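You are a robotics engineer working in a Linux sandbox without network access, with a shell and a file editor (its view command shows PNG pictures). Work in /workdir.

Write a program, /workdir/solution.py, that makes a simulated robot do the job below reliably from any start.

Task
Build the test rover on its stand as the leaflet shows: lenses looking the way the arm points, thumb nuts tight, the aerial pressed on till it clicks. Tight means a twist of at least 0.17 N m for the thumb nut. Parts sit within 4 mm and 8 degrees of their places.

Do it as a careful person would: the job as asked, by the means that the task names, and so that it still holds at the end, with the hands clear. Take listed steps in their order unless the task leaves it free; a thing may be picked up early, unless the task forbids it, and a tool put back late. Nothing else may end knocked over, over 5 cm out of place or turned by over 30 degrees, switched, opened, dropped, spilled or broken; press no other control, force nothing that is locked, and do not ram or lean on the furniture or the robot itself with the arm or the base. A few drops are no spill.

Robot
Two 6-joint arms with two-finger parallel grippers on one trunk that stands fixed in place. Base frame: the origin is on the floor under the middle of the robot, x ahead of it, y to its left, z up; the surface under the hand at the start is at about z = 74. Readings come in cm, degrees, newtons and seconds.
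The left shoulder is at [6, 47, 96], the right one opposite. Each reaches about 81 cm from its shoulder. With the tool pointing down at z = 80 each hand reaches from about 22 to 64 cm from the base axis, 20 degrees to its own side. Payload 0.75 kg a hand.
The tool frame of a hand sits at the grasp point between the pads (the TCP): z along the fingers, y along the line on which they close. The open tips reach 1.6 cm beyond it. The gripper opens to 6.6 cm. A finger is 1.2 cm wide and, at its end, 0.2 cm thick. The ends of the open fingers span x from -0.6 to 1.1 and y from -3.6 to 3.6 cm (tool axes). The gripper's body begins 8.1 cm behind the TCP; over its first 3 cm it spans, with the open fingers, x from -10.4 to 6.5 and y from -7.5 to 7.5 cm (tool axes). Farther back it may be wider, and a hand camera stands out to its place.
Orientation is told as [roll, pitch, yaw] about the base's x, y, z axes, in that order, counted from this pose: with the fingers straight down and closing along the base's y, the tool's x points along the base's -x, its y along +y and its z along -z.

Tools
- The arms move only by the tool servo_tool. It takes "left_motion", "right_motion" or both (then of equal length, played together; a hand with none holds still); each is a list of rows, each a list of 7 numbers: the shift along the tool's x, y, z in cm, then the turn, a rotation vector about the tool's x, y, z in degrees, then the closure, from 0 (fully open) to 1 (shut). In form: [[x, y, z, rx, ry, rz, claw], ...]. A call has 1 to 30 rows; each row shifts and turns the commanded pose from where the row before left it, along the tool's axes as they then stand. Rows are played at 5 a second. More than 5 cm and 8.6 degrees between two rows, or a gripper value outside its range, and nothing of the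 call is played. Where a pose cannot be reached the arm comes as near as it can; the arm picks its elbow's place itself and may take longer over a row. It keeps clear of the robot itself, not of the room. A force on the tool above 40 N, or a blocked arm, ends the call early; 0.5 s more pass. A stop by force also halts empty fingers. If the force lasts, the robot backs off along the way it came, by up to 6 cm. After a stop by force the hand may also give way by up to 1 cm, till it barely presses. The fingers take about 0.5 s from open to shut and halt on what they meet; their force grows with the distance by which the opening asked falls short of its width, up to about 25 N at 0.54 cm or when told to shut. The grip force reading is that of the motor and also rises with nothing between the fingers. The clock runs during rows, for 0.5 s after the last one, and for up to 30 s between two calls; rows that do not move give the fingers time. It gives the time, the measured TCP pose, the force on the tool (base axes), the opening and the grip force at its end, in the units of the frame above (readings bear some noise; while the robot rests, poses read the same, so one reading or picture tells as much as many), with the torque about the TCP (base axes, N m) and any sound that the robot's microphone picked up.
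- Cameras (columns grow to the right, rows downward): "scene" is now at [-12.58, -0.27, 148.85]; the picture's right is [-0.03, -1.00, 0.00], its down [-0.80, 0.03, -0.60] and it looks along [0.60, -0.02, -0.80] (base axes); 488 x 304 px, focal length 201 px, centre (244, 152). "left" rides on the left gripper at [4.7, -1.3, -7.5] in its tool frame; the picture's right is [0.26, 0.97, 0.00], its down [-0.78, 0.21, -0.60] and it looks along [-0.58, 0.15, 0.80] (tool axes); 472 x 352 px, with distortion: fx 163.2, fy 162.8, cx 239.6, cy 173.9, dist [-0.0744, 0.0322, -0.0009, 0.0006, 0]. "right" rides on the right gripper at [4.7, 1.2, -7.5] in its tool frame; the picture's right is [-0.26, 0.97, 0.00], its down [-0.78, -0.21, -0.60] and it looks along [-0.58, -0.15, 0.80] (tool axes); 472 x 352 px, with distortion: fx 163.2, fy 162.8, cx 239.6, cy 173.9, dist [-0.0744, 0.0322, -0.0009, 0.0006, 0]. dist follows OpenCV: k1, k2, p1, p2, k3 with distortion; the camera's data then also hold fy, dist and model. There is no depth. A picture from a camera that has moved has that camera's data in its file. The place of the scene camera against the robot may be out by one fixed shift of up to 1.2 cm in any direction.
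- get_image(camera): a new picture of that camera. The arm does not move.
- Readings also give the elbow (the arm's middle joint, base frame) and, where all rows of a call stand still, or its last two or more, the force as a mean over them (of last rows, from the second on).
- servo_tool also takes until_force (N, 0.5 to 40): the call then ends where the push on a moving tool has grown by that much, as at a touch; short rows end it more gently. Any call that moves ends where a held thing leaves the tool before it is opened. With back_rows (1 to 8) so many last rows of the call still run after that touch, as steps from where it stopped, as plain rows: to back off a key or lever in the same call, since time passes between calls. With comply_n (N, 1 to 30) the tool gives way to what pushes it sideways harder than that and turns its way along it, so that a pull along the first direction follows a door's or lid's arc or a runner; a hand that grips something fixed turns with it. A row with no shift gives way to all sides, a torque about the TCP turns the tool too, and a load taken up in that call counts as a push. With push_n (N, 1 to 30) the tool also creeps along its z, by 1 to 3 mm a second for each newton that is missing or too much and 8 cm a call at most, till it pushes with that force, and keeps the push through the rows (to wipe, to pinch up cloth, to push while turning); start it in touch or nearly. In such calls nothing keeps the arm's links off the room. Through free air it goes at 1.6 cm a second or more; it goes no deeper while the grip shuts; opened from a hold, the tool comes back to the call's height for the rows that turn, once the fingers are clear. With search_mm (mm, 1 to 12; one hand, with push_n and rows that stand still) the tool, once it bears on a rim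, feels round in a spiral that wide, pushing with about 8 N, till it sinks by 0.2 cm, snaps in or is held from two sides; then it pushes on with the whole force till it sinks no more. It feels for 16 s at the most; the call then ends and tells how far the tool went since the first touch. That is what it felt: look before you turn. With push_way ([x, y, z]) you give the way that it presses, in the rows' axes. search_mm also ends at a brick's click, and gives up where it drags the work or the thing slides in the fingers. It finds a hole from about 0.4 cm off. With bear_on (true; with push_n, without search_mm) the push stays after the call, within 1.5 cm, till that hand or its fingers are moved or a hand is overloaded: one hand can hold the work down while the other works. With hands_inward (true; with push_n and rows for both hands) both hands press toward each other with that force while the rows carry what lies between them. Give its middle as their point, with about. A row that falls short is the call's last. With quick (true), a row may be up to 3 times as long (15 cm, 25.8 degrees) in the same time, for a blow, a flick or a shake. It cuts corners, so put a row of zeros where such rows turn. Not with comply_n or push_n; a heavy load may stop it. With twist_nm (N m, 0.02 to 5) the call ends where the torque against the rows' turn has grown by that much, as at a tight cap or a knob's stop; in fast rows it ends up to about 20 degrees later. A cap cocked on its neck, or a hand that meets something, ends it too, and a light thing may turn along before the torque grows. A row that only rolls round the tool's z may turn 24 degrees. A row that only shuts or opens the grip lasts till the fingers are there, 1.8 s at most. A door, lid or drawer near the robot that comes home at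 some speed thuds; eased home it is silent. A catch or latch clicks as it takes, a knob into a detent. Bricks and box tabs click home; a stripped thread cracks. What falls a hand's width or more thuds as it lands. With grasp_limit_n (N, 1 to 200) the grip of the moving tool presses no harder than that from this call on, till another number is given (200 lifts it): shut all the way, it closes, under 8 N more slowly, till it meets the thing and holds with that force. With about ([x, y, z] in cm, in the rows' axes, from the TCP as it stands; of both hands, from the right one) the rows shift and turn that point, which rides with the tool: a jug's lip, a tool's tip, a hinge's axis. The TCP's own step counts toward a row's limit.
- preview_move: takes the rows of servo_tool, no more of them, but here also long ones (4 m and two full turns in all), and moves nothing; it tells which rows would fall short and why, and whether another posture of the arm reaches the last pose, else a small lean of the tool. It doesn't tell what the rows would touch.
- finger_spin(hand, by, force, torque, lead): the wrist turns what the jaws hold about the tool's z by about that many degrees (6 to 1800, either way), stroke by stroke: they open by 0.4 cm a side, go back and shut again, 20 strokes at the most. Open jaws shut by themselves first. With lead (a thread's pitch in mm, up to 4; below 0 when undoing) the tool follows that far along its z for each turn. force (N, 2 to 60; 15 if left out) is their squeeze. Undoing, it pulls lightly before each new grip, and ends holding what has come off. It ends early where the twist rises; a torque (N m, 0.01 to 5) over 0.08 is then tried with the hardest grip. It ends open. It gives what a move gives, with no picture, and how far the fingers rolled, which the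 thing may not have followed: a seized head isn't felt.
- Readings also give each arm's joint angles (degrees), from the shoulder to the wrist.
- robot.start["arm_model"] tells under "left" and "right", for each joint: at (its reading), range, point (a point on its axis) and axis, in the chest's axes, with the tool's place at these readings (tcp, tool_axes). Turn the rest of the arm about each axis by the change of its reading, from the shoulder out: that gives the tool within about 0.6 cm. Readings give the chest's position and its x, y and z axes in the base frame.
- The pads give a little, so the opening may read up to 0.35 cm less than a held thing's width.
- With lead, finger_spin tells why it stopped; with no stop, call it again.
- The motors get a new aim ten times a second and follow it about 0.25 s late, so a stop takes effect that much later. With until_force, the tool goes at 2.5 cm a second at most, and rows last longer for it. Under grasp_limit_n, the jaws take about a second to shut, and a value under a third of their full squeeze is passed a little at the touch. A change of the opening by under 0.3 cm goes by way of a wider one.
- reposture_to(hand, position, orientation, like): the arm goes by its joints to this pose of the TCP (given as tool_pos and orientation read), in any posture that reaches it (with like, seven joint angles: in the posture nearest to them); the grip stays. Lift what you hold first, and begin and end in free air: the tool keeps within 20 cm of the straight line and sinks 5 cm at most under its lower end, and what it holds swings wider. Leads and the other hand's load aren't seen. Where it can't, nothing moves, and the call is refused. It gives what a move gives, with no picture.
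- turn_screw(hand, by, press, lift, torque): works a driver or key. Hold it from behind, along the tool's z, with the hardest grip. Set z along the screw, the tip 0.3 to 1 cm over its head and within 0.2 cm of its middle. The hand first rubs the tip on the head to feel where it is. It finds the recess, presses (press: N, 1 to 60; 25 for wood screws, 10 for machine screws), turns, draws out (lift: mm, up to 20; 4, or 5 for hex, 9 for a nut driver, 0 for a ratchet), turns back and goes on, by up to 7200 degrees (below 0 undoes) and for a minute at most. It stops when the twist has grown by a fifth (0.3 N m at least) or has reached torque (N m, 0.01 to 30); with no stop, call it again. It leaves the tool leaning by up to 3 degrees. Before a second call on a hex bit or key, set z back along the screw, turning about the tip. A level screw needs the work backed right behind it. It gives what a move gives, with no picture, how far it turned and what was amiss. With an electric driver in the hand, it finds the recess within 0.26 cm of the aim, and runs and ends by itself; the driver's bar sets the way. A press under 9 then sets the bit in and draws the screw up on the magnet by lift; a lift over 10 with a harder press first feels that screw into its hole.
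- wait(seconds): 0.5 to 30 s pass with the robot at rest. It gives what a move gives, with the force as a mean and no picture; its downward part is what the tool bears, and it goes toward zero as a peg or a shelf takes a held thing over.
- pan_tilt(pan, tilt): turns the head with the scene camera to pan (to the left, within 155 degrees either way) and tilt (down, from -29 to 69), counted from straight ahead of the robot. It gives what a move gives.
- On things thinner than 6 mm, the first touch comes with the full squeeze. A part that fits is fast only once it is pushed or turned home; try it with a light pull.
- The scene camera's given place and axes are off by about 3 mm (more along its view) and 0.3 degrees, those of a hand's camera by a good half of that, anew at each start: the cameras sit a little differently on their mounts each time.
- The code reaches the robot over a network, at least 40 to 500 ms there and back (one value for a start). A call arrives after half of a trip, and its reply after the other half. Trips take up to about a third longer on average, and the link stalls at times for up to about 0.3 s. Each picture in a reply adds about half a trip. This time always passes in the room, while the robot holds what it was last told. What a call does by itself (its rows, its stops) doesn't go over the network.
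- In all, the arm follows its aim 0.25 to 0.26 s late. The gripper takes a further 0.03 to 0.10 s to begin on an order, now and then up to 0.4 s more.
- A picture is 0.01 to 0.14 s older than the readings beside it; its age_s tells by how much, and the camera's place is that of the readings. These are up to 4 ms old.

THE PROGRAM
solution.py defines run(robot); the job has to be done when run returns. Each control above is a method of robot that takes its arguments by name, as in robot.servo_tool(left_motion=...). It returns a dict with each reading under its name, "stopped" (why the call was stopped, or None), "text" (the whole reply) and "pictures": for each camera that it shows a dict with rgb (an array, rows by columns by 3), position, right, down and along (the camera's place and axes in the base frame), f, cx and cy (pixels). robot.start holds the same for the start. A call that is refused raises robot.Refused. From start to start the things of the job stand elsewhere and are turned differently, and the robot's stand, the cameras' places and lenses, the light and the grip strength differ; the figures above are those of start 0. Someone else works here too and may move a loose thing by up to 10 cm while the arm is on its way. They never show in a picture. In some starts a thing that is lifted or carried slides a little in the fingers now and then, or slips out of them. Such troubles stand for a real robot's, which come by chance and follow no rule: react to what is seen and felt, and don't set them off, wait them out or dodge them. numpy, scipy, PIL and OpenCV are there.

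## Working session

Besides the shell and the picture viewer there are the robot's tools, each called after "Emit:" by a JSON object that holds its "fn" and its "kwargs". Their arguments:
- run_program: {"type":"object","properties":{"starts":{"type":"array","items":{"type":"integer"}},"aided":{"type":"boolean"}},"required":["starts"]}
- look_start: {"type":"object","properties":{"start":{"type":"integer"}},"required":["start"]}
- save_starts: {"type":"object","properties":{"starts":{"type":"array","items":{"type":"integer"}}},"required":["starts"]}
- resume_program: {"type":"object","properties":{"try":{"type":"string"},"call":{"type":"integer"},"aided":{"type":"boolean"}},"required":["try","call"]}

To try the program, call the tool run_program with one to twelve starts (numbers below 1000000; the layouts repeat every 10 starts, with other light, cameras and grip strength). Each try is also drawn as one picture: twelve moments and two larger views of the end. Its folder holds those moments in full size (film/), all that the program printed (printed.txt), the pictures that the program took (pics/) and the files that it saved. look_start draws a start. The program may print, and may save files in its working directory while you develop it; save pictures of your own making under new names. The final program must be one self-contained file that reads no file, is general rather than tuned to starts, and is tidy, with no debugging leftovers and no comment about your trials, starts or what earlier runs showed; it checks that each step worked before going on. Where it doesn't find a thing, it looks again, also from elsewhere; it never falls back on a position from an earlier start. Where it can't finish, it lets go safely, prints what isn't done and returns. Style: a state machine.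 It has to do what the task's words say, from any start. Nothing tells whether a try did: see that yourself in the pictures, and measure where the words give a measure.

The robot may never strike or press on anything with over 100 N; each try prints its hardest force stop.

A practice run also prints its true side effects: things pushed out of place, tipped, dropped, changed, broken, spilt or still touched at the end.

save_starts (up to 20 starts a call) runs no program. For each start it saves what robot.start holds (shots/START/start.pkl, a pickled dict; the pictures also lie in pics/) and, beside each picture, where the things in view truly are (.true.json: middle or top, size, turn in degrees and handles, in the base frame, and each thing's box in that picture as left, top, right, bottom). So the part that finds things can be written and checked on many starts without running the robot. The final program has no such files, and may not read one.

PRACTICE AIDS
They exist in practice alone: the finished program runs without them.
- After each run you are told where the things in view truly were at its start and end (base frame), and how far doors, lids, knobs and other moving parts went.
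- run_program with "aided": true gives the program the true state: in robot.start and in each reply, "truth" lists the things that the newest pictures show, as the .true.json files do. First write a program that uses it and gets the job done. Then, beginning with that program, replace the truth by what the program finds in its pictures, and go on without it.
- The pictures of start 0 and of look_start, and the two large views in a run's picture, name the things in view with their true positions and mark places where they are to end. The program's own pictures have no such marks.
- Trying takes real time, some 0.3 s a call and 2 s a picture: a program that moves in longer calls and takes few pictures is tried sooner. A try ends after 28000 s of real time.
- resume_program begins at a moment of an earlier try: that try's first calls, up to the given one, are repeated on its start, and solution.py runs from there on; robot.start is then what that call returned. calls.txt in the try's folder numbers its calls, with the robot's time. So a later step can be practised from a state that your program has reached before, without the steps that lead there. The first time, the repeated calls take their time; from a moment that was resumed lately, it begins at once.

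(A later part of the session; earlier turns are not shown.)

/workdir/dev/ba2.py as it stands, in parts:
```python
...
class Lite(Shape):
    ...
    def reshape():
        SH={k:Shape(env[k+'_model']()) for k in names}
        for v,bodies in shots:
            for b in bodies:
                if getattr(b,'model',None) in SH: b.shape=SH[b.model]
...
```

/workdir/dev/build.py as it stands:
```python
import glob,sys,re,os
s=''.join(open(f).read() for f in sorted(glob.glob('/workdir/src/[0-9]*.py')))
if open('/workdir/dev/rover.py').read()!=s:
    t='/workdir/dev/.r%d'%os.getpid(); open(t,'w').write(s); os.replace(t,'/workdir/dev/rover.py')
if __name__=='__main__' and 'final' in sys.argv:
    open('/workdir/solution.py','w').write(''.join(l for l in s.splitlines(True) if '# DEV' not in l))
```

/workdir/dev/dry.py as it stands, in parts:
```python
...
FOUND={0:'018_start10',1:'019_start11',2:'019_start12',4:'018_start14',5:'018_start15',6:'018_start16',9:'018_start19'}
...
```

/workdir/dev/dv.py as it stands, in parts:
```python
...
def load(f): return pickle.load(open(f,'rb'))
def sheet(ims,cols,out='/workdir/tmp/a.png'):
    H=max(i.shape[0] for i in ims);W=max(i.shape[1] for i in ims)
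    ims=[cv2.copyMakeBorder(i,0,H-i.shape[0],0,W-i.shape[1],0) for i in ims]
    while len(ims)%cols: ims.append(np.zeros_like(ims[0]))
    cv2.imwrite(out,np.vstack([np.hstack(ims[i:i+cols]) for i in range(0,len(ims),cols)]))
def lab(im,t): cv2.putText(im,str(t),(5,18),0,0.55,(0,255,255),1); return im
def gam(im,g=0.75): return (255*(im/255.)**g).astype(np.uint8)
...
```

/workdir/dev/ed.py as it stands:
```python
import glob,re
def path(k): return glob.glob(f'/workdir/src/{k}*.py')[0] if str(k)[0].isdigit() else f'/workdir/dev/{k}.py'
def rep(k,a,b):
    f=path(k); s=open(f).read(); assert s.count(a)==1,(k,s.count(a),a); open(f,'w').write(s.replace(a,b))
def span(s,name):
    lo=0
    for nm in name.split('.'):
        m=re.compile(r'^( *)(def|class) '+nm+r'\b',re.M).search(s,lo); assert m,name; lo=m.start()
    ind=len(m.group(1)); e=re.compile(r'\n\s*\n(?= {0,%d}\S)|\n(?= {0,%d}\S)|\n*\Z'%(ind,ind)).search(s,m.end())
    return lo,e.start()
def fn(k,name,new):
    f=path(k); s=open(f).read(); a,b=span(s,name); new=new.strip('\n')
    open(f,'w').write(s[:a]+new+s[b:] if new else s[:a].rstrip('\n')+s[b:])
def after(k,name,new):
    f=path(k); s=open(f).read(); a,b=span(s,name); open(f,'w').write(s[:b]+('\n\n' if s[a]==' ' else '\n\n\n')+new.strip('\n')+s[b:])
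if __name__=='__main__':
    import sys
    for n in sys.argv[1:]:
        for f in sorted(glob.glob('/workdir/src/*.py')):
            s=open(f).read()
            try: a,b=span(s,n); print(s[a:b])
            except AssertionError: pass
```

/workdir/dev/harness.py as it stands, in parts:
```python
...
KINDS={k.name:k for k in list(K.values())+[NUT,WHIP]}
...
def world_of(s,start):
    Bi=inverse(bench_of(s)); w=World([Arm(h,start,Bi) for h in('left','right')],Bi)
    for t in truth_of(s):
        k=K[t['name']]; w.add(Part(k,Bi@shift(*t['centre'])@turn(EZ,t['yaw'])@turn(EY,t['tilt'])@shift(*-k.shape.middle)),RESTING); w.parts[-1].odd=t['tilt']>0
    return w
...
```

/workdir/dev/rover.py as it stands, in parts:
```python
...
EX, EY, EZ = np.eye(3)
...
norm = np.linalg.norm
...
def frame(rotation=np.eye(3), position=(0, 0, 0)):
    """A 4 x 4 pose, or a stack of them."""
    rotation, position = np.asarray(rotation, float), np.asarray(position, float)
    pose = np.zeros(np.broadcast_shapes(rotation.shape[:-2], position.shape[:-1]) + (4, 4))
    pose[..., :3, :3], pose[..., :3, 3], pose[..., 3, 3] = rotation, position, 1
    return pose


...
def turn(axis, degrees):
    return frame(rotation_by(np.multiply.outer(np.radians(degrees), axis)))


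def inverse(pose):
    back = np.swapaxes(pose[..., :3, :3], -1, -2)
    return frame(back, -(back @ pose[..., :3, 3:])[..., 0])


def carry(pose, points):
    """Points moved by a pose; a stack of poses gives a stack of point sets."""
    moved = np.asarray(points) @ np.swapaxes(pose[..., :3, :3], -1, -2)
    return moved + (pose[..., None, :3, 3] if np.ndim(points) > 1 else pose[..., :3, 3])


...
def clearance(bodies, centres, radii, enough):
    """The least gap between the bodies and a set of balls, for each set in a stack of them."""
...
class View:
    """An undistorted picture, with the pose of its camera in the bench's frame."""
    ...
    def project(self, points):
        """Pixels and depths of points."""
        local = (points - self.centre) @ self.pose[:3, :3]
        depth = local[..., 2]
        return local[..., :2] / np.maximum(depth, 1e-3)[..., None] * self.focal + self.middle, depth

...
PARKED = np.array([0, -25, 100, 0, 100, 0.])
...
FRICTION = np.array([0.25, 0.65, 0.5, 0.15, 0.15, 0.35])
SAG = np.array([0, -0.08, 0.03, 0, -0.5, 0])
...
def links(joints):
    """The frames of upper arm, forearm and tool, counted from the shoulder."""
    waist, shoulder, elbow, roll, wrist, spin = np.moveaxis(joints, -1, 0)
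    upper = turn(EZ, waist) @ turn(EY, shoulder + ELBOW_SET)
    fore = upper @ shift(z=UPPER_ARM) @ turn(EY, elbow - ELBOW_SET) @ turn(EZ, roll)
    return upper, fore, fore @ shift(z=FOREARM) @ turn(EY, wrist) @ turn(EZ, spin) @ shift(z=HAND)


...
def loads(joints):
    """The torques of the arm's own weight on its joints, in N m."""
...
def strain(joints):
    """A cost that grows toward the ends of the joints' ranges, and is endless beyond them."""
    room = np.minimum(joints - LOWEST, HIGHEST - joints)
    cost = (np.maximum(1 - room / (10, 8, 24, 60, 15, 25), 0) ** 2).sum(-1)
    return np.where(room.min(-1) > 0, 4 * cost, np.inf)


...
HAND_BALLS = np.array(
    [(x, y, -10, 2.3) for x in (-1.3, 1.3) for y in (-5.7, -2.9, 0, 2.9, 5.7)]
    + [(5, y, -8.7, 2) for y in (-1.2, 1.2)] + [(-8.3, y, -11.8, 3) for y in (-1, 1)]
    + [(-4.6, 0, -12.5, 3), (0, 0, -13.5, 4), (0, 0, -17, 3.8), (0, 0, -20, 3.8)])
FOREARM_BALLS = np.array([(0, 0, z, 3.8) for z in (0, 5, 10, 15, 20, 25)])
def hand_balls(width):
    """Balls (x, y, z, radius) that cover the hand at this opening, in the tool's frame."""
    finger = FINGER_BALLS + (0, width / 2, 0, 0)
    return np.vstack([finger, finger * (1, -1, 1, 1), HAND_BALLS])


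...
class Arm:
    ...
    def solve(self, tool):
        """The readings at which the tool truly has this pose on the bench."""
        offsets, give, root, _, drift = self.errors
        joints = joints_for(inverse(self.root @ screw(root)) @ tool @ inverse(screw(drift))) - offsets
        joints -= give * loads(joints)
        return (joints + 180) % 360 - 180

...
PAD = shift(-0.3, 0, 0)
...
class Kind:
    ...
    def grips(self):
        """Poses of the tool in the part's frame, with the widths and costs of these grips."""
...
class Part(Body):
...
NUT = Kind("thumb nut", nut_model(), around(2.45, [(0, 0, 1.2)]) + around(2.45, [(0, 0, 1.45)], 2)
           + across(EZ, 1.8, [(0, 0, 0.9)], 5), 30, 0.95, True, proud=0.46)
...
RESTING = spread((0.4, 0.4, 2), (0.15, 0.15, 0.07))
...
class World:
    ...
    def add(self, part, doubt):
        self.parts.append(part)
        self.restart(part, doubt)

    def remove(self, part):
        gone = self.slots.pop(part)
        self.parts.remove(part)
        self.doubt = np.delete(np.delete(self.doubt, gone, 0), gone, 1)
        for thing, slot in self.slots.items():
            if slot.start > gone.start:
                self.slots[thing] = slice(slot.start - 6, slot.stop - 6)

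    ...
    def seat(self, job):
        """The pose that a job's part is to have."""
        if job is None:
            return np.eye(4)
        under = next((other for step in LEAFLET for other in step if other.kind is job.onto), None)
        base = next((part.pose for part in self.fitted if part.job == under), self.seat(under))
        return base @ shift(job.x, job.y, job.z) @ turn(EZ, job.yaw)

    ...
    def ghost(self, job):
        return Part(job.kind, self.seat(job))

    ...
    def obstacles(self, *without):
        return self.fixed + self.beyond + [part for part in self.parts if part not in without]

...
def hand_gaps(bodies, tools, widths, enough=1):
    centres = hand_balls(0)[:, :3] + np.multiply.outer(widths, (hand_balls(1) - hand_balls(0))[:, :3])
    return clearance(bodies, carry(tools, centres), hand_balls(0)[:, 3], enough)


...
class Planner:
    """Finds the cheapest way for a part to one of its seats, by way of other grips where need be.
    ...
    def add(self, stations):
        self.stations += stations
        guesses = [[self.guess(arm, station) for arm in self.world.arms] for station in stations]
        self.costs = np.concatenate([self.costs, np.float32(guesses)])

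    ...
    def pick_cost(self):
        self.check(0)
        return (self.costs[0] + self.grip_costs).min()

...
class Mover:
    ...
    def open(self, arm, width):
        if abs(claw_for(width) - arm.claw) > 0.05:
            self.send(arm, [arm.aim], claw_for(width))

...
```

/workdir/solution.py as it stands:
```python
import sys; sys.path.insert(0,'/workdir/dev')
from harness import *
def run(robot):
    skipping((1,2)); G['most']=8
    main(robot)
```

```bash
cd /workdir/dev; cat > t2.py <<'E'
from dv import *
ims=[]
for i in (0,1,2,3,4,6):
    d=load('../runs/026_start0/g%d.pkl'%i); v=View(d['pic'],d['cam']); S=4
    im=cv2.resize(gam(v.rgb[:,:,::-1],.55),None,fx=S,fy=S,interpolation=cv2.INTER_CUBIC)
    for b in HAND_BALLS[[0,4,5,9,10,11,12,13]]:
        p,z=v.project(carry(d['tool'],b[:3])); cv2.circle(im,tuple(((p+.5)*S).astype(int)),int(b[3]*v.focal/z*S),(0,255,0),1)
    p,z=v.project(carry(d['tool'],np.array([0,0,-7.]))); p=((p+.5)*S).astype(int); h=400
    ims.append(lab(cv2.resize(im[max(p[1]-h,0):p[1]+h,p[0]-h:p[0]+h],None,fx=.6,fy=.6),str(carry(inverse(d['tool']),v.centre).round())))
sheet(ims,3)
E
./py t2.py
```

```text
(no output)
```

View /workdir/tmp/a.png

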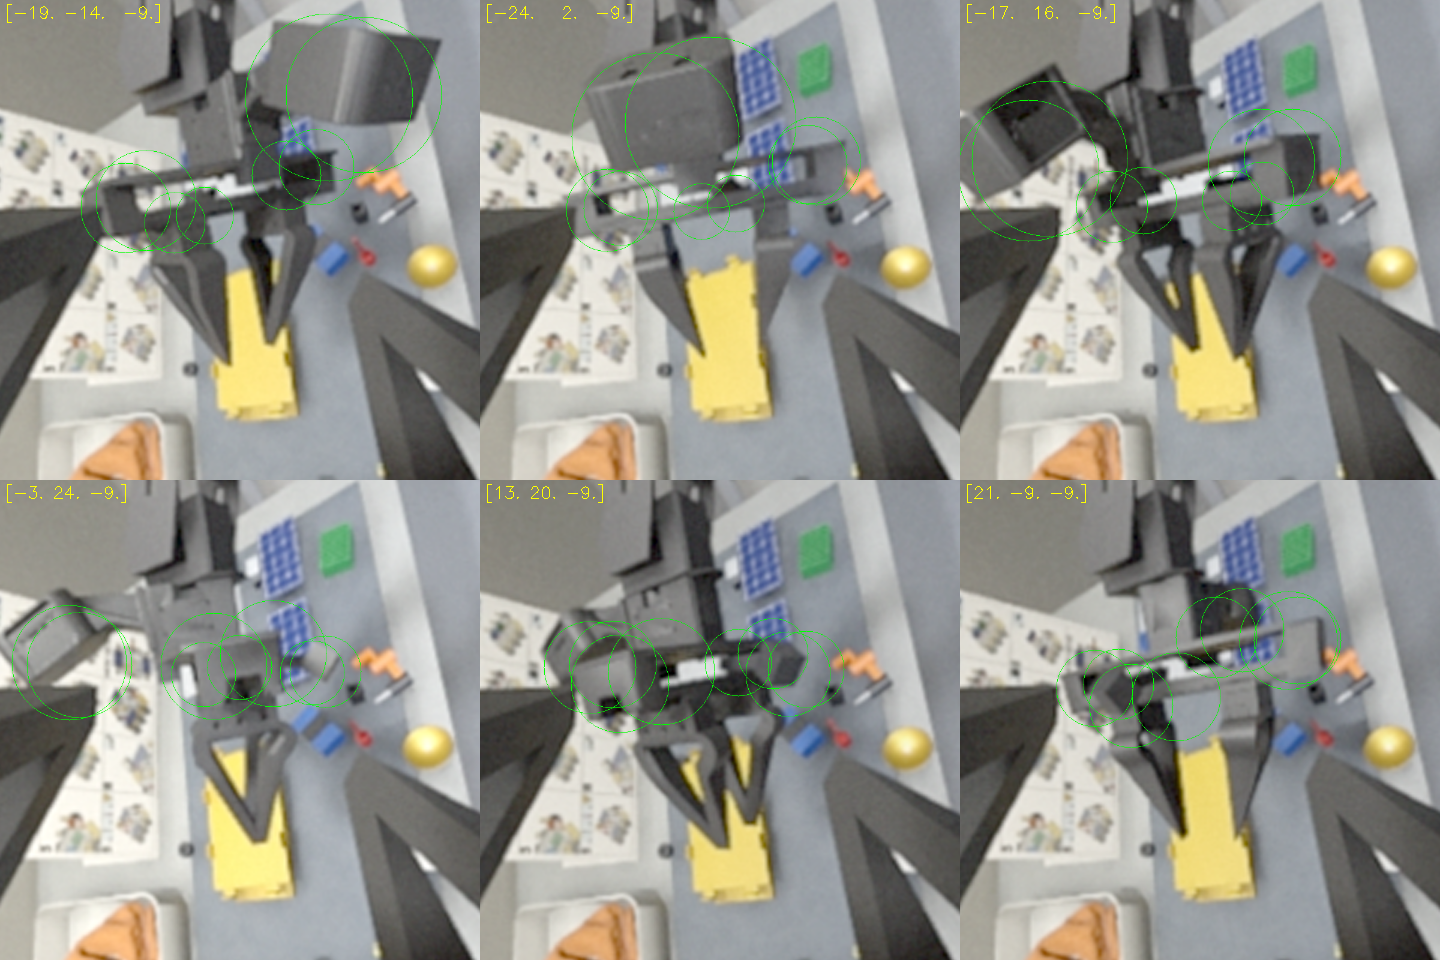

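```bash
cd /workdir/dev; cat > /tmp/e.py <<'E'
from ed import *
rep(50,'''    [(x, y, -10, 2.3) for x in (-1.3, 1.3) for y in (-5.7, -2.9, 0, 2.9, 5.7)]
    + [(5, y, -8.7, 2) for y in (-1.2, 1.2)] + [(-8.3, y, -11.8, 3) for y in (-1, 1)]
''','''    [(x, 2.2 * y, -9, 1.2) for x in (-2.1, 1.2) for y in (-3, -2, -1, 1, 2, 3)]
    + [(-0.45, 2.7 * y, -10.6, 2.6) for y in (-2, -1, 1, 2)]
    + [(5.2, y, -9.2, 1.5) for y in (-1.3, 1.3)] + [(-8.3, y, -11.8, 3.1) for y in (-1, 1)]
''')
E
./py /tmp/e.py; ./py build.py; cat > t2.py <<'E'
from dry import *
rng=np.random.default_rng(0)
def world(s):
    w=world_of(s,start)
    for p in list(w.parts):
        if p.kind is NUT or s in FOUND: w.remove(p)
    if s in FOUND:
        for n,T in pickle.load(open('/workdir/runs/%s/found.pkl'%FOUND[s],'rb')):
            if n!='thumb nut': w.add(Part(KINDS[n],T),RESTING)
    return w
if __name__=='__main__':
 for s,n in ((0,(11.9,1.9)),(1,(8.2,8.3)),(2,(9.2,2.2)),(6,(10.4,.7)),(6,(9.2,9.5)),(5,(8.2,-4.8)),(3,(10.7,-11))):
  w=world(s); B=w.obstacles()
  for roll in (0,10,20,35):
    best=[]
    for arm in w.arms:
        lo=np.array([-180,-75,-roll,1.0,0.2]); hi=np.array([180,75,roll+1e-6,1.45,1.2])
        X=rng.uniform(lo,hi,(30000,5))
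        for it in range(5):
            T=frame(position=np.c_[X[:,:2]*0+n,X[:,3]])@turn(EZ,X[:,0])@turn(EX,X[:,2])@turn(EY,180+X[:,1])@PAD@frame(position=np.outer(-X[:,4],EZ))
            ok=np.isfinite(strain(arm.solve(T))); X,T=X[ok],T[ok]
            if not len(X): break
            g=hand_gaps(B[1:],T,np.full(len(T),3.4),1.5); g[hand_gaps(B[:1],T,np.full(len(T),3.4))<0]=-9; i=np.argsort(-g)[:30]; top=(g[i[0]],arm.side,X[i[0]],T[i[0]])
            X=np.clip(np.vstack([X[i],(X[i][:,None]+rng.normal(0,1,(30,100,5))*(6,3,3,.1,.2)*.6**it).reshape(-1,5)]),lo,hi)
        else: best.append(top)
    g,side,x,T=max(best,key=lambda b:b[0]); hb=hand_balls(3.4); gs=np.array([clearance([b],carry(T,hb[:,None,:3]),hb[:,3:],2) for b in B[1:]]); k=np.argwhere(gs<g+.05)
    print(s,n,roll,'gap %.2f'%g,side,x.round(1),{(B[1+a].name[:5],float(hb[b,2])) for a,b in k} if g<1.4 else '')
E
./py t2.py
```

```text
0 (11.9, 1.9) 0 gap 0.73 right [ 43.4 -32.2   0.    1.4   1.2] {('stand', -5.2), ('stand', -9.2)}
0 (11.9, 1.9) 10 gap 1.19 right [  5.8 -29.   10.    1.4   1.2] {('stand', -7.0), ('stand', -5.2)}
0 (11.9, 1.9) 20 gap 1.45 right [-173.4   24.1  -19.2    1.4    1.2] 
0 (11.9, 1.9) 35 gap 1.44 right [-173.5   24.2  -18.8    1.4    1.2] 
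1 (8.2, 8.3) 0 gap -0.46 left [  0.5 -29.4   0.    1.4   1.2] {('stand', -3.7), ('stand', -2.5)}
1 (8.2, 8.3) 10 gap 0.02 left [-171.2   24.7    6.9    1.4    1.2] {('wheel', -10.6), ('stand', -5.2), ('wheel', -7.0), ('stand', -2.5)}
1 (8.2, 8.3) 20 gap 0.02 left [-171.2   24.8    6.8    1.4    1.2] {('stand', -5.2), ('stand', -3.7), ('wheel', -7.0), ('stand', -2.5)}
1 (8.2, 8.3) 35 gap 0.03 left [-171.1   24.8    6.8    1.4    1.2] {('stand', -5.2), ('wheel', -7.0), ('stand', -2.5)}
2 (9.2, 2.2) 0 gap -1.00 right [ 50.9 -51.1   0.    1.1   1. ] {('stand', -7.0), ('stand', -5.2), ('stand', -3.7), ('stand', -9.2)}
2 (9.2, 2.2) 10 gap -0.90 right [ 38.4 -44.7   4.    1.2   1.2] {('stand', -5.2), ('stand', -3.7), ('stand', -9.2)}
2 (9.2, 2.2) 20 gap -0.90 right [ 36.4 -44.6   3.6   1.2   1.2] {('stand', -5.2), ('stand', -3.7), ('stand', -9.2)}
2 (9.2, 2.2) 35 gap -0.90 right [ 40.  -44.4   0.9   1.4   1.2] {('stand', -5.2), ('stand', -3.7)}
6 (10.4, 0.7) 0 gap -0.54 right [ 51.4 -41.1   0.    1.4   1.2] {('stand', -5.2), ('stand', -3.7)}
6 (10.4, 0.7) 10 gap -0.21 right [ 26.1 -38.5  10.    1.4   1.2] {('stand', -3.7)}
6 (10.4, 0.7) 20 gap 0.30 right [ 21.6 -35.6  20.    1.4   1.2] {('stand', -7.0), ('stand', -9.2)}
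6 (10.4, 0.7) 35 gap 0.30 right [ 22.6 -36.2  18.3   1.4   1.2] {('stand', -7.0), ('stand', -3.7), ('stand', -9.2)}
6 (9.2, 9.5) 0 gap 0.40 left [-57.5 -49.9   0.    1.4   1.2] {('rack_', -13.5), ('wheel', -9.2), ('beyon', -9.0)}
6 (9.2, 9.5) 10 gap 1.47 left [-165.6   17.7   10.     1.4    1.2] 
6 (9.2, 9.5) 20 gap 1.50 left [ 13.7 -15.3 -19.1   1.4   1.2] 
6 (9.2, 9.5) 35 gap 1.50 left [ 12.8 -16.6 -12.7   1.4   1.1] 
5 (8.2, -4.8) 0 gap 0.49 right [-180.    10.6    0.     1.4    1.2] {('stand', -2.5)}
5 (8.2, -4.8) 10 gap 0.62 right [179.8   6.7  -8.8   1.4   1.2] {('stand', -3.7), ('stand', -2.5)}
5 (8.2, -4.8) 20 gap 0.63 right [-178.6    5.4  -13.4    1.4    1.2] {('stand', -3.7)}
5 (8.2, -4.8) 35 gap 0.75 right [ 5.6 -5.8 26.   1.4  1.2] {('stand', -5.2), ('stand', -3.7), ('stand', -2.5)}
3 (10.7, -11) 0 gap 1.50 right [ 62.6 -26.6   0.    1.2   1.2] 
3 (10.7, -11) 10 gap 1.50 right [ 61.8 -41.6  10.    1.1   0.6] 
3 (10.7, -11) 20 gap 1.50 right [-179.4   20.1  -18.2    1.4    1.2] 
3 (10.7, -11) 35 gap 1.50 right [ 56.4 -53.4   3.    1.3   0.7] 
```

```bash
cd /workdir/dev; cat > t3.py <<'E'
from t2 import *
for s in (0,1,2,3,4):
    w=world(s)
    for p in list(w.parts): w.remove(p)
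    for step in LEAFLET:
      out=[]
      for job in step:
        g=[w.ghost(j) for j in step if j is not job]
        r=[]
        for gh in ([],g):
            P=Planner(w,w.ghost(job),ghosts=gh); c=P.pick_cost(); a,i=np.unravel_index((P.costs[0]+P.grip_costs).argmin(),P.costs[0].shape)
            r.append('%.1f%s%.0f'%(c,'lr'[a],np.degrees(np.arccos(np.clip(-(w.seat(job)@P.grips[i])[2,2],-1,1)))))
        out.append('%s(%.0f,%.0f) %s'%(job.kind.name.split()[-1],*w.seat(job)[:2,3],'/'.join(dict.fromkeys(r))))
      for job in step: p=w.ghost(job); p.job=job; p.fast=True; w.add(p,RESTING)
      print(s if step is LEAFLET[0] else '',*out,end=';')
    print()
E
./py t3.py; ./lg 027s9 304 403 150 | grep -E "stroke|TROUB|look" | awk 'NR%2==0' | head -20;  ./lg 027s9 388 403 150
```

```text
0 chassis(-0,-0) 0.3r22; leg(-6,7) 0.3r15 leg(5,7) 2.5r45 leg(-6,-0) 0.3r15 leg(5,-0) 0.4r30 leg(-6,-8) 0.3r15 leg(5,-8) 0.3r30; battery(-0,4) 1.9r15 computer(-0,-4) 2.8r0; arm(-0,-11) 0.3r15; deck(-0,-0) 1.8r15; nut(-0,8) 2.3r30 nut(-0,-9) 2.0r15; wing(-6,-0) 4.0r0 wing(5,-0) 1.9r22; mast(-3,-5) 0.3r30 aerial(-4,4) 2.2r15 dish(3,4) 2.3r30/2.8r30; head(-3,-5) 0.2r22;
1 chassis(-0,-0) 0.3l23; leg(-6,7) 0.3l15 leg(5,7) 2.4l45 leg(-6,-0) 0.3l15 leg(5,-0) 8.2l45 leg(-6,-8) 0.3r15 leg(5,-8) 3.4r45; battery(-0,4) 2.1l30 computer(-0,-4) 10.3l38; arm(-0,-11) 0.4r30; deck(-0,-0) 5.0l38; nut(-0,8) 2.0l15 nut(-0,-9) 2.3r30; wing(-6,-0) 4.9l22 wing(5,-0) 4.7l45/5.3l45; mast(-3,-5) 0.7l45 aerial(-4,4) 2.2l15 dish(3,4) 2.4l30/3.2l45; head(-3,-5) 0.8r45;
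2 chassis(-0,-0) 0.3r22; leg(-6,7) 0.3l15 leg(5,7) infl90 leg(-6,-0) 0.3r15 leg(5,-0) 2.7r45 leg(-6,-8) 0.3r15 leg(5,-8) 1.3r30; battery(-0,4) 3.3r38 computer(-0,-4) 2.8r22; arm(-0,-11) 0.3r15; deck(-0,-0) 4.8r30; nut(-0,8) 2.5l30 nut(-0,-9) 2.0r15; wing(-6,-0) 4.2r15 wing(5,-0) 2.5r45/2.7r38; mast(-3,-5) 0.3r30 aerial(-4,4) 3.3r30 dish(3,4) 2.8r45/4.4r45; head(-3,-5) 0.3r30;
3 chassis(-0,-0) 0.3r22; leg(-6,7) 0.3l15 leg(5,7) 1.4l30 leg(-6,-0) 0.3r15 leg(5,-0) 2.7r45 leg(-6,-8) 0.3r15 leg(5,-8) 0.4r30; battery(-0,4) 2.0l23 computer(-0,-4) 2.8r22; arm(-0,-11) 0.3r15; deck(-0,-0) 4.8r30; nut(-0,8) 2.0l15 nut(-0,-9) 2.0r15; wing(-6,-0) 4.2r15 wing(5,-0) 2.5r45/3.1r45; mast(-3,-5) 0.3r30 aerial(-4,4) 2.2l15 dish(3,4) 2.7l45; head(-3,-5) 0.2r22;
4 chassis(-0,-0) 0.3r22; leg(-6,7) 0.3r15 leg(5,7) 0.3r30 leg(-6,-0) 0.3r15 leg(5,-0) 0.3r30 leg(-6,-8) 0.3r15 leg(5,-8) 0.3r30; battery(-0,4) 1.9r15 computer(-0,-4) 2.8r0; arm(-0,-11) 0.3r15; deck(-0,-0) 1.8r15; nut(-0,8) 2.0r15 nut(-0,-9) 2.0r15; wing(-6,-0) 4.0r0 wing(5,-0) 2.0r30; mast(-3,-5) 0.3r30 aerial(-4,4) 2.2r15 dish(3,4) 2.3r15; head(-3,-5) 0.2r22;
308 look 73 left .82 cam .1 .07 .96/79 moved [.1 .5 -0. -.02 .03 .13] 
319 stroke 0 96 17 False [.32 .66 -.37] 2.32 [.09, -.32, .13] L-.2 
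331 stroke 0 96 17 False [.34 .49 -.37] 2.32 [.06, -.14, .16] L-.8 
343 stroke 0 96 17 False [.41 .59 -.38] 2.32 [.11, -.27, .11] L-1.0 
355 stroke 0 96 17 False [.39 .47 -.38] 2.32 [.05, -.16, .15] L-1.5 
367 stroke 0 96 17 False [.33 .58 -.38] 2.32 [-.04, -.11, .2] L-1.6 
379 stroke 0 96 17 False [.3 .69 -.38] 2.32 [-.11, -.14, .16] L-2.0 
391 stroke 0 96 17 False [.41 .74 -.39] 2.32 [.03, -.21, .17] L-2.0 
398 look 74 left .75 cam .1 .03 .44/72 moved [.2 .4 -.2 .15 -.05 0.] 
403 look 76 left .88 cam .0 .08 .98/49 moved [.2 0. 0. .03 -.01 -.06] 
389 settle l err [.7 .6 -.1 -.23 .38 -.36] F[0 -5 13] M[-.17 .11 -.1] seat[-.3 0. 0. .02 .14 .65]
391 stroke 0 96 17 False [.41 .74 -.39] 2.32 [.03, -.21, .17] L-2.0 
395 TROUBLE something is in the way in ['tighten', 'stroke', 'settle']
395 RECOVER thumb nut (-8.6, 0)
396 CHOOSE thumb nut (-8.6, 0)
396 TIGHTEN thumb nut (-8.6, 0)
397 travel left [-52 60 34 37 66 -67] dq [.01 -1.38 3.4 .02 -.78 -.38]
398 look 74 left .75 cam .1 .03 .44/72 moved [.2 .4 -.2 .15 -.05 0.] 
399 travel left [-47 39 50 10 66 -61] dq [-.3 .77 2.52 .16 -.49 .51]
401 look 75 left .85 cam .2 .12 .99/55 moved [.1 -.4 -.2 -.1 .05 -.32] 
402 travel left [-29 36 59 -32 64 -30] dq [.54 .4 1.39 -.14 .35 1.31]
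403 look 76 left .88 cam .0 .08 .98/49 moved [.2 0. 0. .03 -.01 -.06] 
403 TROUBLE the nut was not seen in ['tighten']
403 RECOVER thumb nut (-8.6, 0)
403 CHOOSE thumb nut (-8.6, 0)
403 TIGHTEN thumb nut (-8.6, 0)
```

```bash
cd /workdir/dev; ./lg 027s9 305 322 150; ./lg 027s9 186 273 120 | grep stroke | awk 'NR%3==0'; echo; ./lg 027s9 403 510 120 | grep -E "stroke|look|travel" | awk 'NR%2==0'; echo; ./lg 027s4 234 330 120 | grep -E "stroke" | awk 'NR%2==1';  cat > t4.py <<'E'
from dv import *
for m in load('../runs/027_start9/moves.pkl'):
    if 309<=m['n']<=322: print(m['n'],m['by'],m['q'].round(1),(m['aims'][-1]-m['q']).round(2))
E
./py t4.py
```

```text
307 travel left [-52 60 34 37 66 -67] dq [.1 -1.18 2.27 -.01 -1.22 -.37]
308 look 73 left .82 cam .1 .07 .96/79 moved [.1 .5 -0. -.02 .03 .13] 
311 settle l err [.8 .1 -.4 -.12 .12 -.34] F[2 -5 8] M[-.01 .09 -.07] seat[-.3 0. 0. .02 .14 .65]
313 stroke 0 96 17 False [.1 .4 -.36] 2.32 [.06, -.19, .15] L-.9 
317 settle l err [1.1 .7 -.7 -.48 -.07 -.35] F[-8 9 10] M[-.23 .04 -.17] seat[-.3 0. 0. .02 .14 .65]
319 stroke 0 96 17 False [.32 .66 -.37] 2.32 [.09, -.32, .13] L-.2 
207 stroke 0 270 46 False [-.03 -.02 -.18] 2.36 [.0, .19, .11] L0.4 
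224 stroke 0 270 46 False [-.09 .01 -.23] 2.32 [.23, -.18, .09] L0.3 
242 stroke 0 174 46 True [.07 .06 -.37] 2.36 [.08, -.09, -.16] L-.1 row 24 (right hand): the torque grew by the amount a
256 stroke 15 180 46 False [-.22 .41 -.18] 2.36 [-.02, -.05, .45] L1.1 
270 stroke 30 24 46 True [-.01 0. .23] 2.36 [.07, -.06, -.14] L-.5 row 5 (right hand): the torque grew by the amount ask

405 travel left [-52 60 33 37 66 -67] dq [-.45 -.72 2.94 .01 -.63 -2.14]
411 stroke 0 96 17 False [.29 .53 -.4] 2.32 [.01, -.11, .16] L-1.9 
423 stroke 0 96 17 False [.27 .62 -.37] 2.32 [.07, .0, .16] L-1.7 
435 stroke 0 96 17 False [.27 .65 -.38] 2.32 [-.11, -.14, .19] L-2.4 
447 stroke 0 96 17 False [.29 .67 -.39] 2.32 [.01, -.11, .17] L-2.2 
459 stroke 0 96 17 False [.22 .58 -.39] 2.32 [.07, -.29, .14] L-2.2 
471 stroke 0 96 17 False [.37 .7 -.4] 2.36 [-.11, -.34, .46] L-2.1 
483 stroke 5 66 17 False [.44 .43 -.35] 2.36 [.07, -.05, .31] L0.5 
490 travel left [-52 60 33 37 66 -67] dq [.1 .1 1.69 -.12 -.38 -.5]
494 stroke 0 12 17 True [.04 .2 .19] 2.36 [.03, -.01, -.21] L-.2 row 3 (left hand): the torque grew by the amount asked;
506 stroke 11 6 17 True [.26 -.02 .07] 2.36 [.04, .19, -.27] L-.0 row 3 (left hand): the torque grew by the amount asked

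243 stroke 0 270 46 False [.1 -.05 .05] 2.35 [-.05, -.2, .06] L0.2 
254 stroke 0 270 46 False [.08 .04 -.11] 2.35 [.09, -.15, .07] L0.3 
266 stroke 0 270 46 False [.03 .13 -.11] 2.35 [-.07, -.09, .08] L0.3 
278 stroke 0 270 46 False [-.01 .03 0.] 2.35 [-.12, .04, .1] L0.5 
289 stroke 0 156 46 True [-.55 -.38 .12] 2.21 [.04, -.12, -.28] L-.1 row 22 (right hand): the torque grew by the amount 
302 stroke 0 270 46 True [-.97 1.95 .27] .0 [-.02, .07, -.04] L-.3 row 5 (right hand): the held thing left the tool; the
313 stroke 0 66 46 True [.61 -.72 -.03] 2.16 [-.14, .13, -.46] L-.3 row 10 (right hand): the torque grew by the amount a
325 stroke 23 18 46 True [-.05 .06 .15] 2.37 [.03, -.12, -.04] L-.4 row 6 (right hand): the torque grew by the amount as
309 trace [-52.3  60.9  36.1  37.2  64.6 -68.8] [-0.19 -0.28 -1.9   0.1   0.29  0.29]
310 trace [-52.4  60.9  36.5  37.5  63.8 -69.1] [-0.1   0.33 -1.79 -0.01  0.62  0.26]
311 trace [-52.5  61.2  36.   37.7  64.  -68.3] [ 0.01  0.34 -1.3  -0.35  0.73 -0.01]
312 open [-52.6  61.2  36.   37.9  63.9 -68.8] [ 0.11  0.3  -1.28 -0.53  0.89  0.46]
313 trace [-32.9  59.9  38.4 -37.4  62.1  69.8] [-0.3   0.33 -2.29 -0.06  1.03 -0.59]
314 open [-32.9  59.9  38.5 -37.4  62.4  69.9] [-0.3   0.42 -2.32 -0.09  0.74 -0.69]
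315 trace [-52.5  61.2  35.4  36.8  64.8 -68.3] [ 0.04 -0.34 -1.24  0.11  0.26  0.01]
316 trace [-52.6  60.6  37.3  38.3  63.2 -69.4] [ 0.17  0.91 -2.59 -0.82  1.21  0.79]
317 trace [-52.8  61.3  35.5  37.1  64.8 -67.7] [ 0.29  0.8  -0.83 -0.55  0.32 -0.12]
318 open [-52.7  61.3  35.5  37.2  64.8 -68.1] [ 0.23  0.78 -0.84 -0.69  0.3   0.29]
319 trace [-32.7  60.2  37.8 -37.2  62.6  69.1] [-0.46  0.52 -1.7  -0.51  0.14 -0.01]
320 open [-32.7  60.1  37.8 -37.1  62.9  69.2] [-0.44  0.58 -1.65 -0.57 -0.16 -0.13]
321 trace [-52.4  61.4  35.4  37.   64.3 -68.6] [ 0.08  0.01 -1.26 -0.32  0.3   0.24]
322 trace [-52.6  61.   36.4  37.9  63.6 -69.3] [ 0.2   0.97 -1.76 -0.89  0.87  0.61]
```

```bash
cd /workdir/dev; ./lg 027s4 275 450 100 | grep -E "stroke" | cut -c1-95; echo;  ./lg 027s0 430 490 100 | grep -E "stroke"| cut -c1-95; echo; ./lg 027s9 230 273 100 | grep -E "stroke"| cut -c1-95; cat > t4.py <<'E'
from dv import *
for r in ('9','0'):
  for side in ('left','right'):
    L=[m for m in load('../runs/027_start%s/moves.pkl'%r) if m['side']==side and m['by']=='trace' and abs(m['q']-m['q0']).max()>20 and abs(m['q']-PARKED)[:3].max()<5]
    print(r,side,' '.join('%d%s'%(m['n'],(links(m['aims'][-1])[2]-links(m['q'])[2])[:3,3].round(1)) for m in L))
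for m in load('../runs/027_start9/moves.pkl'):
    if m['side']=='left' and m['by']=='trace' and abs(m['q']-m['q0']).max()>15 and m['n']<310 and m['q'][1]>0: print(m['n'],m['q'].round(0),(m['aims'][-1]-m['q']).round(1)[1:3],(m['aims'][-1]-m['aims'][-3]).round(0)[1:3])
E
./py t4.py
```

```text
278 stroke 0 270 46 False [-.01 .03 0.] 2.35 [-.12, .04, .1] L0.5 
285 stroke 0 270 46 False [-.01 .07 -.18] 2.35 [-.07, .14, .18] L0.3 
289 stroke 0 156 46 True [-.55 -.38 .12] 2.21 [.04, -.12, -.28] L-.1 row 22 (right hand): the t
295 stroke 0 126 46 True [-.01 2.11 .69] .0 [-.05, .03, .0] L-.5 row 18 (right hand): the held 
302 stroke 0 270 46 True [-.97 1.95 .27] .0 [-.02, .07, -.04] L-.3 row 5 (right hand): the held
309 stroke 0 270 46 False [-.46 1.42 -.35] 1.77 [-.08, .08, .22] L0.5 
313 stroke 0 66 46 True [.61 -.72 -.03] 2.16 [-.14, .13, -.46] L-.3 row 10 (right hand): the to
320 stroke 0 270 46 False [-.39 1.38 -.18] 1.84 [-.05, -.01, .15] L0.9 
325 stroke 23 18 46 True [-.05 .06 .15] 2.37 [.03, -.12, -.04] L-.4 row 6 (right hand): the tor
367 stroke 0 270 46 False [-.11 .03 -.19] 2.35 [-.03, .07, .1] L0.1 
373 stroke 0 270 46 False [-.13 .1 -.11] 2.35 [-.02, -.17, .11] L0.1 
379 stroke 0 270 46 False [-.08 -.03 -.14] 2.35 [.0, -.03, .11] L0.4 
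385 stroke 0 270 46 False [-.11 .02 -.29] 2.35 [-.06, .11, .12] L-.0 
391 stroke 0 270 46 False [-.11 .07 -.2] 2.35 [-.07, -.11, .12] L0.3 
397 stroke 0 270 46 False [-.14 .12 -.21] 2.35 [.0, .04, .1] L0.3 
403 stroke 0 270 46 False [-.13 .08 -.16] 2.35 [-.07, -.12, .08] L0.2 
409 stroke 0 270 46 False [-.03 .13 .05] 2.35 [-.06, -.16, .19] L0.5 
415 stroke 0 270 46 False [-.09 -1.17 .01] 1.93 [.0, .1, .28] L0.5 
420 stroke 0 84 46 True [.02 2.02 .13] .0 [-.03, .05, -.04] L0.3 row 14 (right hand): the held 
427 stroke 0 270 46 False [-.17 -.39 -.15] 2.37 [-.02, .05, .38] L1.4 
433 stroke 0 258 46 True [.39 -1.88 -.05] .0 [.02, .06, -.08] L0.3 row 4 (right hand): the held
440 stroke 0 270 46 False [-.06 -1.04 -.03] 2.05 [.03, -.12, .15] L0.7 
445 stroke 23 42 46 True [-.63 .14 -.12] 2.25 [.11, -.13, -.18] L-.0 row 12 (right hand): the t

430 stroke 0 270 46 False [-.08 .08 -.33] 2.37 [-.05, .18, .09] L0.9 
436 stroke 0 270 46 False [-.08 .08 -.23] 2.37 [.02, -.24, .11] L0.9 
442 stroke 0 270 46 False [-.09 .13 -.01] 2.37 [.02, -.14, .1] L0.9 
447 stroke 0 270 46 False [-.07 .18 .14] 2.37 [-.01, -.22, .2] L1.2 
452 stroke 0 150 46 True [-.19 -1.33 .79] .0 [-.06, -.07, -.06] L-.4 row 21 (right hand): the h
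458 stroke 0 24 46 True [-.46 .37 -.35] 2.37 [.05, -.13, -.07] L-.4 row 5 (right hand): the tor
462 stroke 15 180 46 False [-.14 -.06 -.26] 2.37 [.03, .12, .33] L1.2 
469 stroke 0 270 46 False [-.15 -.08 -.19] 2.37 [-.1, .13, .44] L1.2 
475 stroke 0 270 46 False [-.13 -.15 -.24] 2.37 [-.09, .09, .37] L1.3 
481 stroke 0 270 46 False [-.18 .06 -.04] 2.37 [.06, .0, .35] L1.3 
486 stroke 23 12 46 True [-0. .21 .1] 2.33 [-.07, .06, -.32] L-.4 row 4 (right hand): the torqu

236 stroke 0 270 46 False [.01 0. -.38] 2.32 [-.09, .14, .18] L0.9 
242 stroke 0 174 46 True [.07 .06 -.37] 2.36 [.08, -.09, -.16] L-.1 row 24 (right hand): the to
248 stroke 0 54 46 True [.09 -.14 -.01] 2.36 [.0, .1, -.15] L-.1 row 9 (right hand): the torque
252 stroke 0 24 46 True [-.21 -.01 -.34] 2.36 [.01, .09, -.18] L-.5 row 5 (right hand): the tor
256 stroke 15 180 46 False [-.22 .41 -.18] 2.36 [-.02, -.05, .45] L1.1 
260 stroke 0 24 46 True [-.03 -.09 .03] 2.36 [.01, .05, -.18] L-.5 row 5 (right hand): the torq
264 stroke 15 24 46 True [-.08 -.04 -.22] 2.36 [-.06, .02, -.19] L-.5 row 5 (right hand): the t
270 stroke 30 24 46 True [-.01 0. .23] 2.36 [.07, -.06, -.14] L-.5 row 5 (right hand): the torq
9 left 16[-0.3  0.2  0.3] 57[-0.3  0.2  0.2] 98[-0.4  0.   0.2] 159[-0.1 -0.2  0. ] 511[-0.1  0.1  0.4] 544[-0.4  0.1  0.2] 602[-0.3  0.3  0.3]
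9 right 4[-0.3 -0.1  0.2] 27[-0.4 -0.1  0.3] 92[-0.2 -0.1  0.4] 132[-0.3 -0.2  0.4] 275[-0.3 -0.1  0.3] 532[-0.4 -0.4  0.2] 596[-0.4  0.   0.2]
0 left 4[-0.2  0.2  0.4] 17[-0.3  0.1  0.3] 35[-0.1 -0.1  0.3] 94[-0.3 -0.   0.3] 160[-0.2  0.3  0.2] 200[0.1 0.1 0.5] 531[-0.4  0.2  0.2] 537[-0.3  0.2  0.3] 543[-0.3 -0.   0.2] 549[-0.4 -0.1  0.2]
0 right 10[-0.2 -0.3  0.1] 28[-0.3  0.2  0.5] 89[-0.2  0.   0.2] 146[-0.4 -0.1  0.3] 188[-0.3 -0.2  0.7]
8 [-28.  36.  57. -17.  69. -36.] [-0.8 -0.6] [ 4. -5.]
10 [-25.  32.  60.   7.  84. -21.] [-2.3  0.3] [-1.  1.]
12 [-24.  35.  53. -13.  95. -18.] [-0.5 -1.1] [ 2. -4.]
14 [-24.  20.  78.  -1.  96. -20.] [-1.9  0.3] [-7. 12.]
28 [-18.  15.  96. -12.  77.  -9.] [-0.2 -1.2] [ 7. -1.]
30 [-49.  37.  67.  19. 102. -48.] [-0.1 -1.6] [ 5. -7.]
33 [  3.  21. 118. -39.  63. -41.] [-1.4  0.1] [-2.  5.]
41 [ -41.   60.   38.  -32.   60. -119.] [-1.5 -0.1] [2. 2.]
93 [-48.  22.  79.  -3.  73. -61.] [-0.3 -1.1] [ 5. -2.]
96 [-24.  49.  45. -36. 105. -21.] [-0.5 -1.3] [ 6. -7.]
133 [-33.  37.  67. -19.  71. -20.] [-0.4 -0.8] [ 6. -3.]
135 [-59.  43.  56.  23.  80. -77.] [-0.2 -1.6] [ 2. -3.]
138 [-43.  40.  75.   1.  49.  -2.] [-2.3  0.3] [-1.  4.]
146 [-53.  55.  51.   2.  57.  -9.] [-0.7  0.1] [3. 2.]
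276 [-37.  31.  74. -15.  71. -26.] [-0.1 -1.7] [ 6. -3.]
279 [-52.  40.  56.   7.  84. -48.] [-0.4 -1.5] [ 4. -8.]
282 [-32.  38.  85. -36.  53. -85.] [-0.7  0.3] [5. 2.]
291 [-48.  51.  43.  18.  59. 143.] [-0.5 -1. ] [2. 2.]
307 [-52.  59.  37.  37.  65. -67.] [ 0.  -2.5] [2. 2.]
```

```bash
cd /workdir/dev; cat > t4.py <<'E'
from dv import *
R=[]
for f in sorted(glob.glob('../runs/*/moves.pkl')):
    for m in load(f):
        if 'aims' in m and m['aims'][:,2].min()<35.5 and m['by']!='open': R.append((m['aims'][:,2].min(),f[8:19],m['n'],m['side'][0],m['aims'][-1][1:3].round(1),m['q'][1:3].round(1)))
R.sort(key=lambda r:r[0]); seen=Counter()
for r in R:
    seen[r[1]]+=1
    if seen[r[1]]<5 and r[0]<33.5: print('%.1f'%r[0],*r[1:])
print(min(r[5][1] for r in R))
E
./py t4.py | tail -30; sed -n '307,309p' ../runs/027_start9/calls.txt | cut -c1-300; python3 -c "
import pickle; d=pickle.load(open('/workdir/shots/0/start.pkl','rb')); print([(j['range']) for j in d['arm_model']['left']['joints']])"
```

```text
9.6 027_start0/ 501 r [77.3  9.6] [71.1 20.1]
14.7 027_start4/ 327 r [62.3 14.7] [60.8 22.5]
17.7 027_start0/ 285 r [63.5 26.3] [63.8 28. ]
18.1 027_start0/ 283 r [62.6 18.1] [63.9 18.3]
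18.1 027_start9/ 272 r [59.7 18.1] [58.4 21.1]
23.2 027_start0/ 503 r [45.8 47.1] [47.5 48.4]
23.5 025_start0/ 299 r [54.2 40. ] [54.7 40.5]
23.8 015_start1/ 120 l [59.6 30.9] [59.9 30.1]
23.9 027_start4/ 330 r [33.  71.2] [33.6 71. ]
24.2 027_start9/ 275 r [-25.8 100.6] [-24.8 100.4]
24.7 025_start0/ 296 r [59.2 24.7] [60.  25.5]
28.6 027_start9/ 492 l [62.  31.2] [62.9 31.7]
28.7 027_start9/ 268 r [57.2 33.2] [57.1 34.2]
29.6 027_start4/ 291 r [54.4 37.3] [54.2 36.6]
29.6 027_start4/ 262 r [54.  37.3] [54.8 37.2]
31.7 015_start1/ 122 l [60.6 34.7] [60.5 34.3]
18.3
307 640.3 s servo_tool
308 640.5 s get_image
309 642.9 s servo_toolTraceback (most recent call last):
  File "<string>", line 2, in <module>
    import pickle; d=pickle.load(open('/workdir/shots/0/start.pkl','rb')); print([(j['range']) for j in d['arm_model']['left']['joints']])
                                                                                                        ~~~~~~~~~~~~~~~~~~~~~~^^^^^^^^^^
KeyError: 'joints'
```

```bash
cd /workdir/dev; cat > t4.py <<'E'
from dv import *
from scipy.optimize import minimize
D={}
for f in sorted(glob.glob('../runs/02[2-7]*/moves.pkl')):
  for side in('left','right'):
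    L=[m for m in load(f) if m['side']==side and m['by']=='trace' and len(m['aims'])>2 and norm(m['F'])<7]
    if len(L)<25: continue
    rows=[]
    for m in L:
        a=np.vstack([m['a0'],m['aims']]); s=np.zeros(6)
        for j in range(6):
            d=np.diff(a[:,j]); sg=np.sign(d[-2]); k=len(d)-2
            while k>=0 and np.sign(d[k])==sg: k-=1
            run=abs(a[-1,j]-a[k+1,j])
            if np.sign(d[-1])==sg and (run>5*FRICTION[j] or k<1 and (m['q']-m['q0'])[j]*sg>.3): s[j]=sg
        rows.append((m['q'],s,a[-1]-m['q']-SAG*loads(m['q']),loads(m['q'])))
    D[f[8:19]+side[0]]=[np.array(x) for x in zip(*rows)]
for k,(q,s,l,ld) in D.items():
    o=[]
    for j in range(6):
        g=s[:,j]!=0; o.append('%5.2f~%.2f'%((np.median(l[s[:,j]>0,j])+np.median(l[s[:,j]<0,j]))/2,(np.median(l[s[:,j]>0,j])-np.median(l[s[:,j]<0,j]))/2))
    print(k,len(q),*o)
q,s,l,ld=[np.vstack(x) for x in zip(*D.values())]
for j in (1,2):
    for lo,hi in ((24,40),(40,55),(55,75),(75,95),(105,150)):
        g=(q[:,2]>lo)&(q[:,2]<hi); print(j,lo,'%.1f'%ld[g,j].mean(),[np.percentile(l[g&(s[:,j]==v),j],(15,50,85)).round(2) for v in(-1,1)])
E
./py t4.py
```

```text
022_start0/r 35 -0.11~0.29 -0.65~0.62 -0.10~-0.15  0.15~0.22 -0.14~0.06 -0.03~0.50
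022_start7/r 86  0.09~0.26 -0.63~0.73 -0.82~0.44  0.13~0.24 -0.01~0.16  0.14~0.31
025_start0/r 61 -0.06~0.23 -0.20~0.43 -0.69~1.04  0.08~0.17 -0.06~0.31 13.36~14.14
027_start0/r 151  0.15~0.32 -0.57~0.76 -0.66~0.42  0.07~0.22 -0.12~0.06  0.24~0.28
027_start4/r 218  0.02~0.29 -0.48~0.57 -0.46~0.36  0.07~0.25 -0.09~0.06  0.07~0.40
027_start9/l 52 -0.11~0.34 -0.42~0.54 -0.61~0.64 -0.14~0.20  0.01~0.18  0.15~0.08
027_start9/r 133  0.02~0.34 -0.53~0.73 -0.63~0.33  0.06~0.21  0.02~0.12  0.10~0.40
1 24 8.7 [array([-0.85, -0.85, -0.85]), array([-0.6 ,  0.39,  1.8 ])]
1 40 8.4 [array([-1.83, -1.42, -0.97]), array([-0.18,  0.19,  7.55])]
1 55 8.0 [array([-1.8 , -1.63, -0.4 ]), array([-0.18,  0.12,  0.44])]
1 75 7.0 [array([-1.59, -1.52, -1.33]), array([-0.26,  0.07,  0.3 ])]
1 105 5.1 [array([-1.27, -1.12, -0.79]), array([-0.05,  0.15,  0.23])]
2 24 3.5 [array([-4.29, -2.83, -0.97]), array([-0.91,  0.13,  1.29])]
2 40 3.5 [array([-1.96, -1.32, -0.54]), array([-1.06, -0.53,  0.01])]
2 55 3.3 [array([-1.66, -0.97, -0.59]), array([-0.57, -0.16,  0.42])]
2 75 3.0 [array([-1.16, -0.8 , -0.77]), array([-0.41, -0.09,  0.39])]
2 105 2.4 [array([-0.97, -0.85, -0.56]), array([-0.28, -0.03,  0.34])]
```

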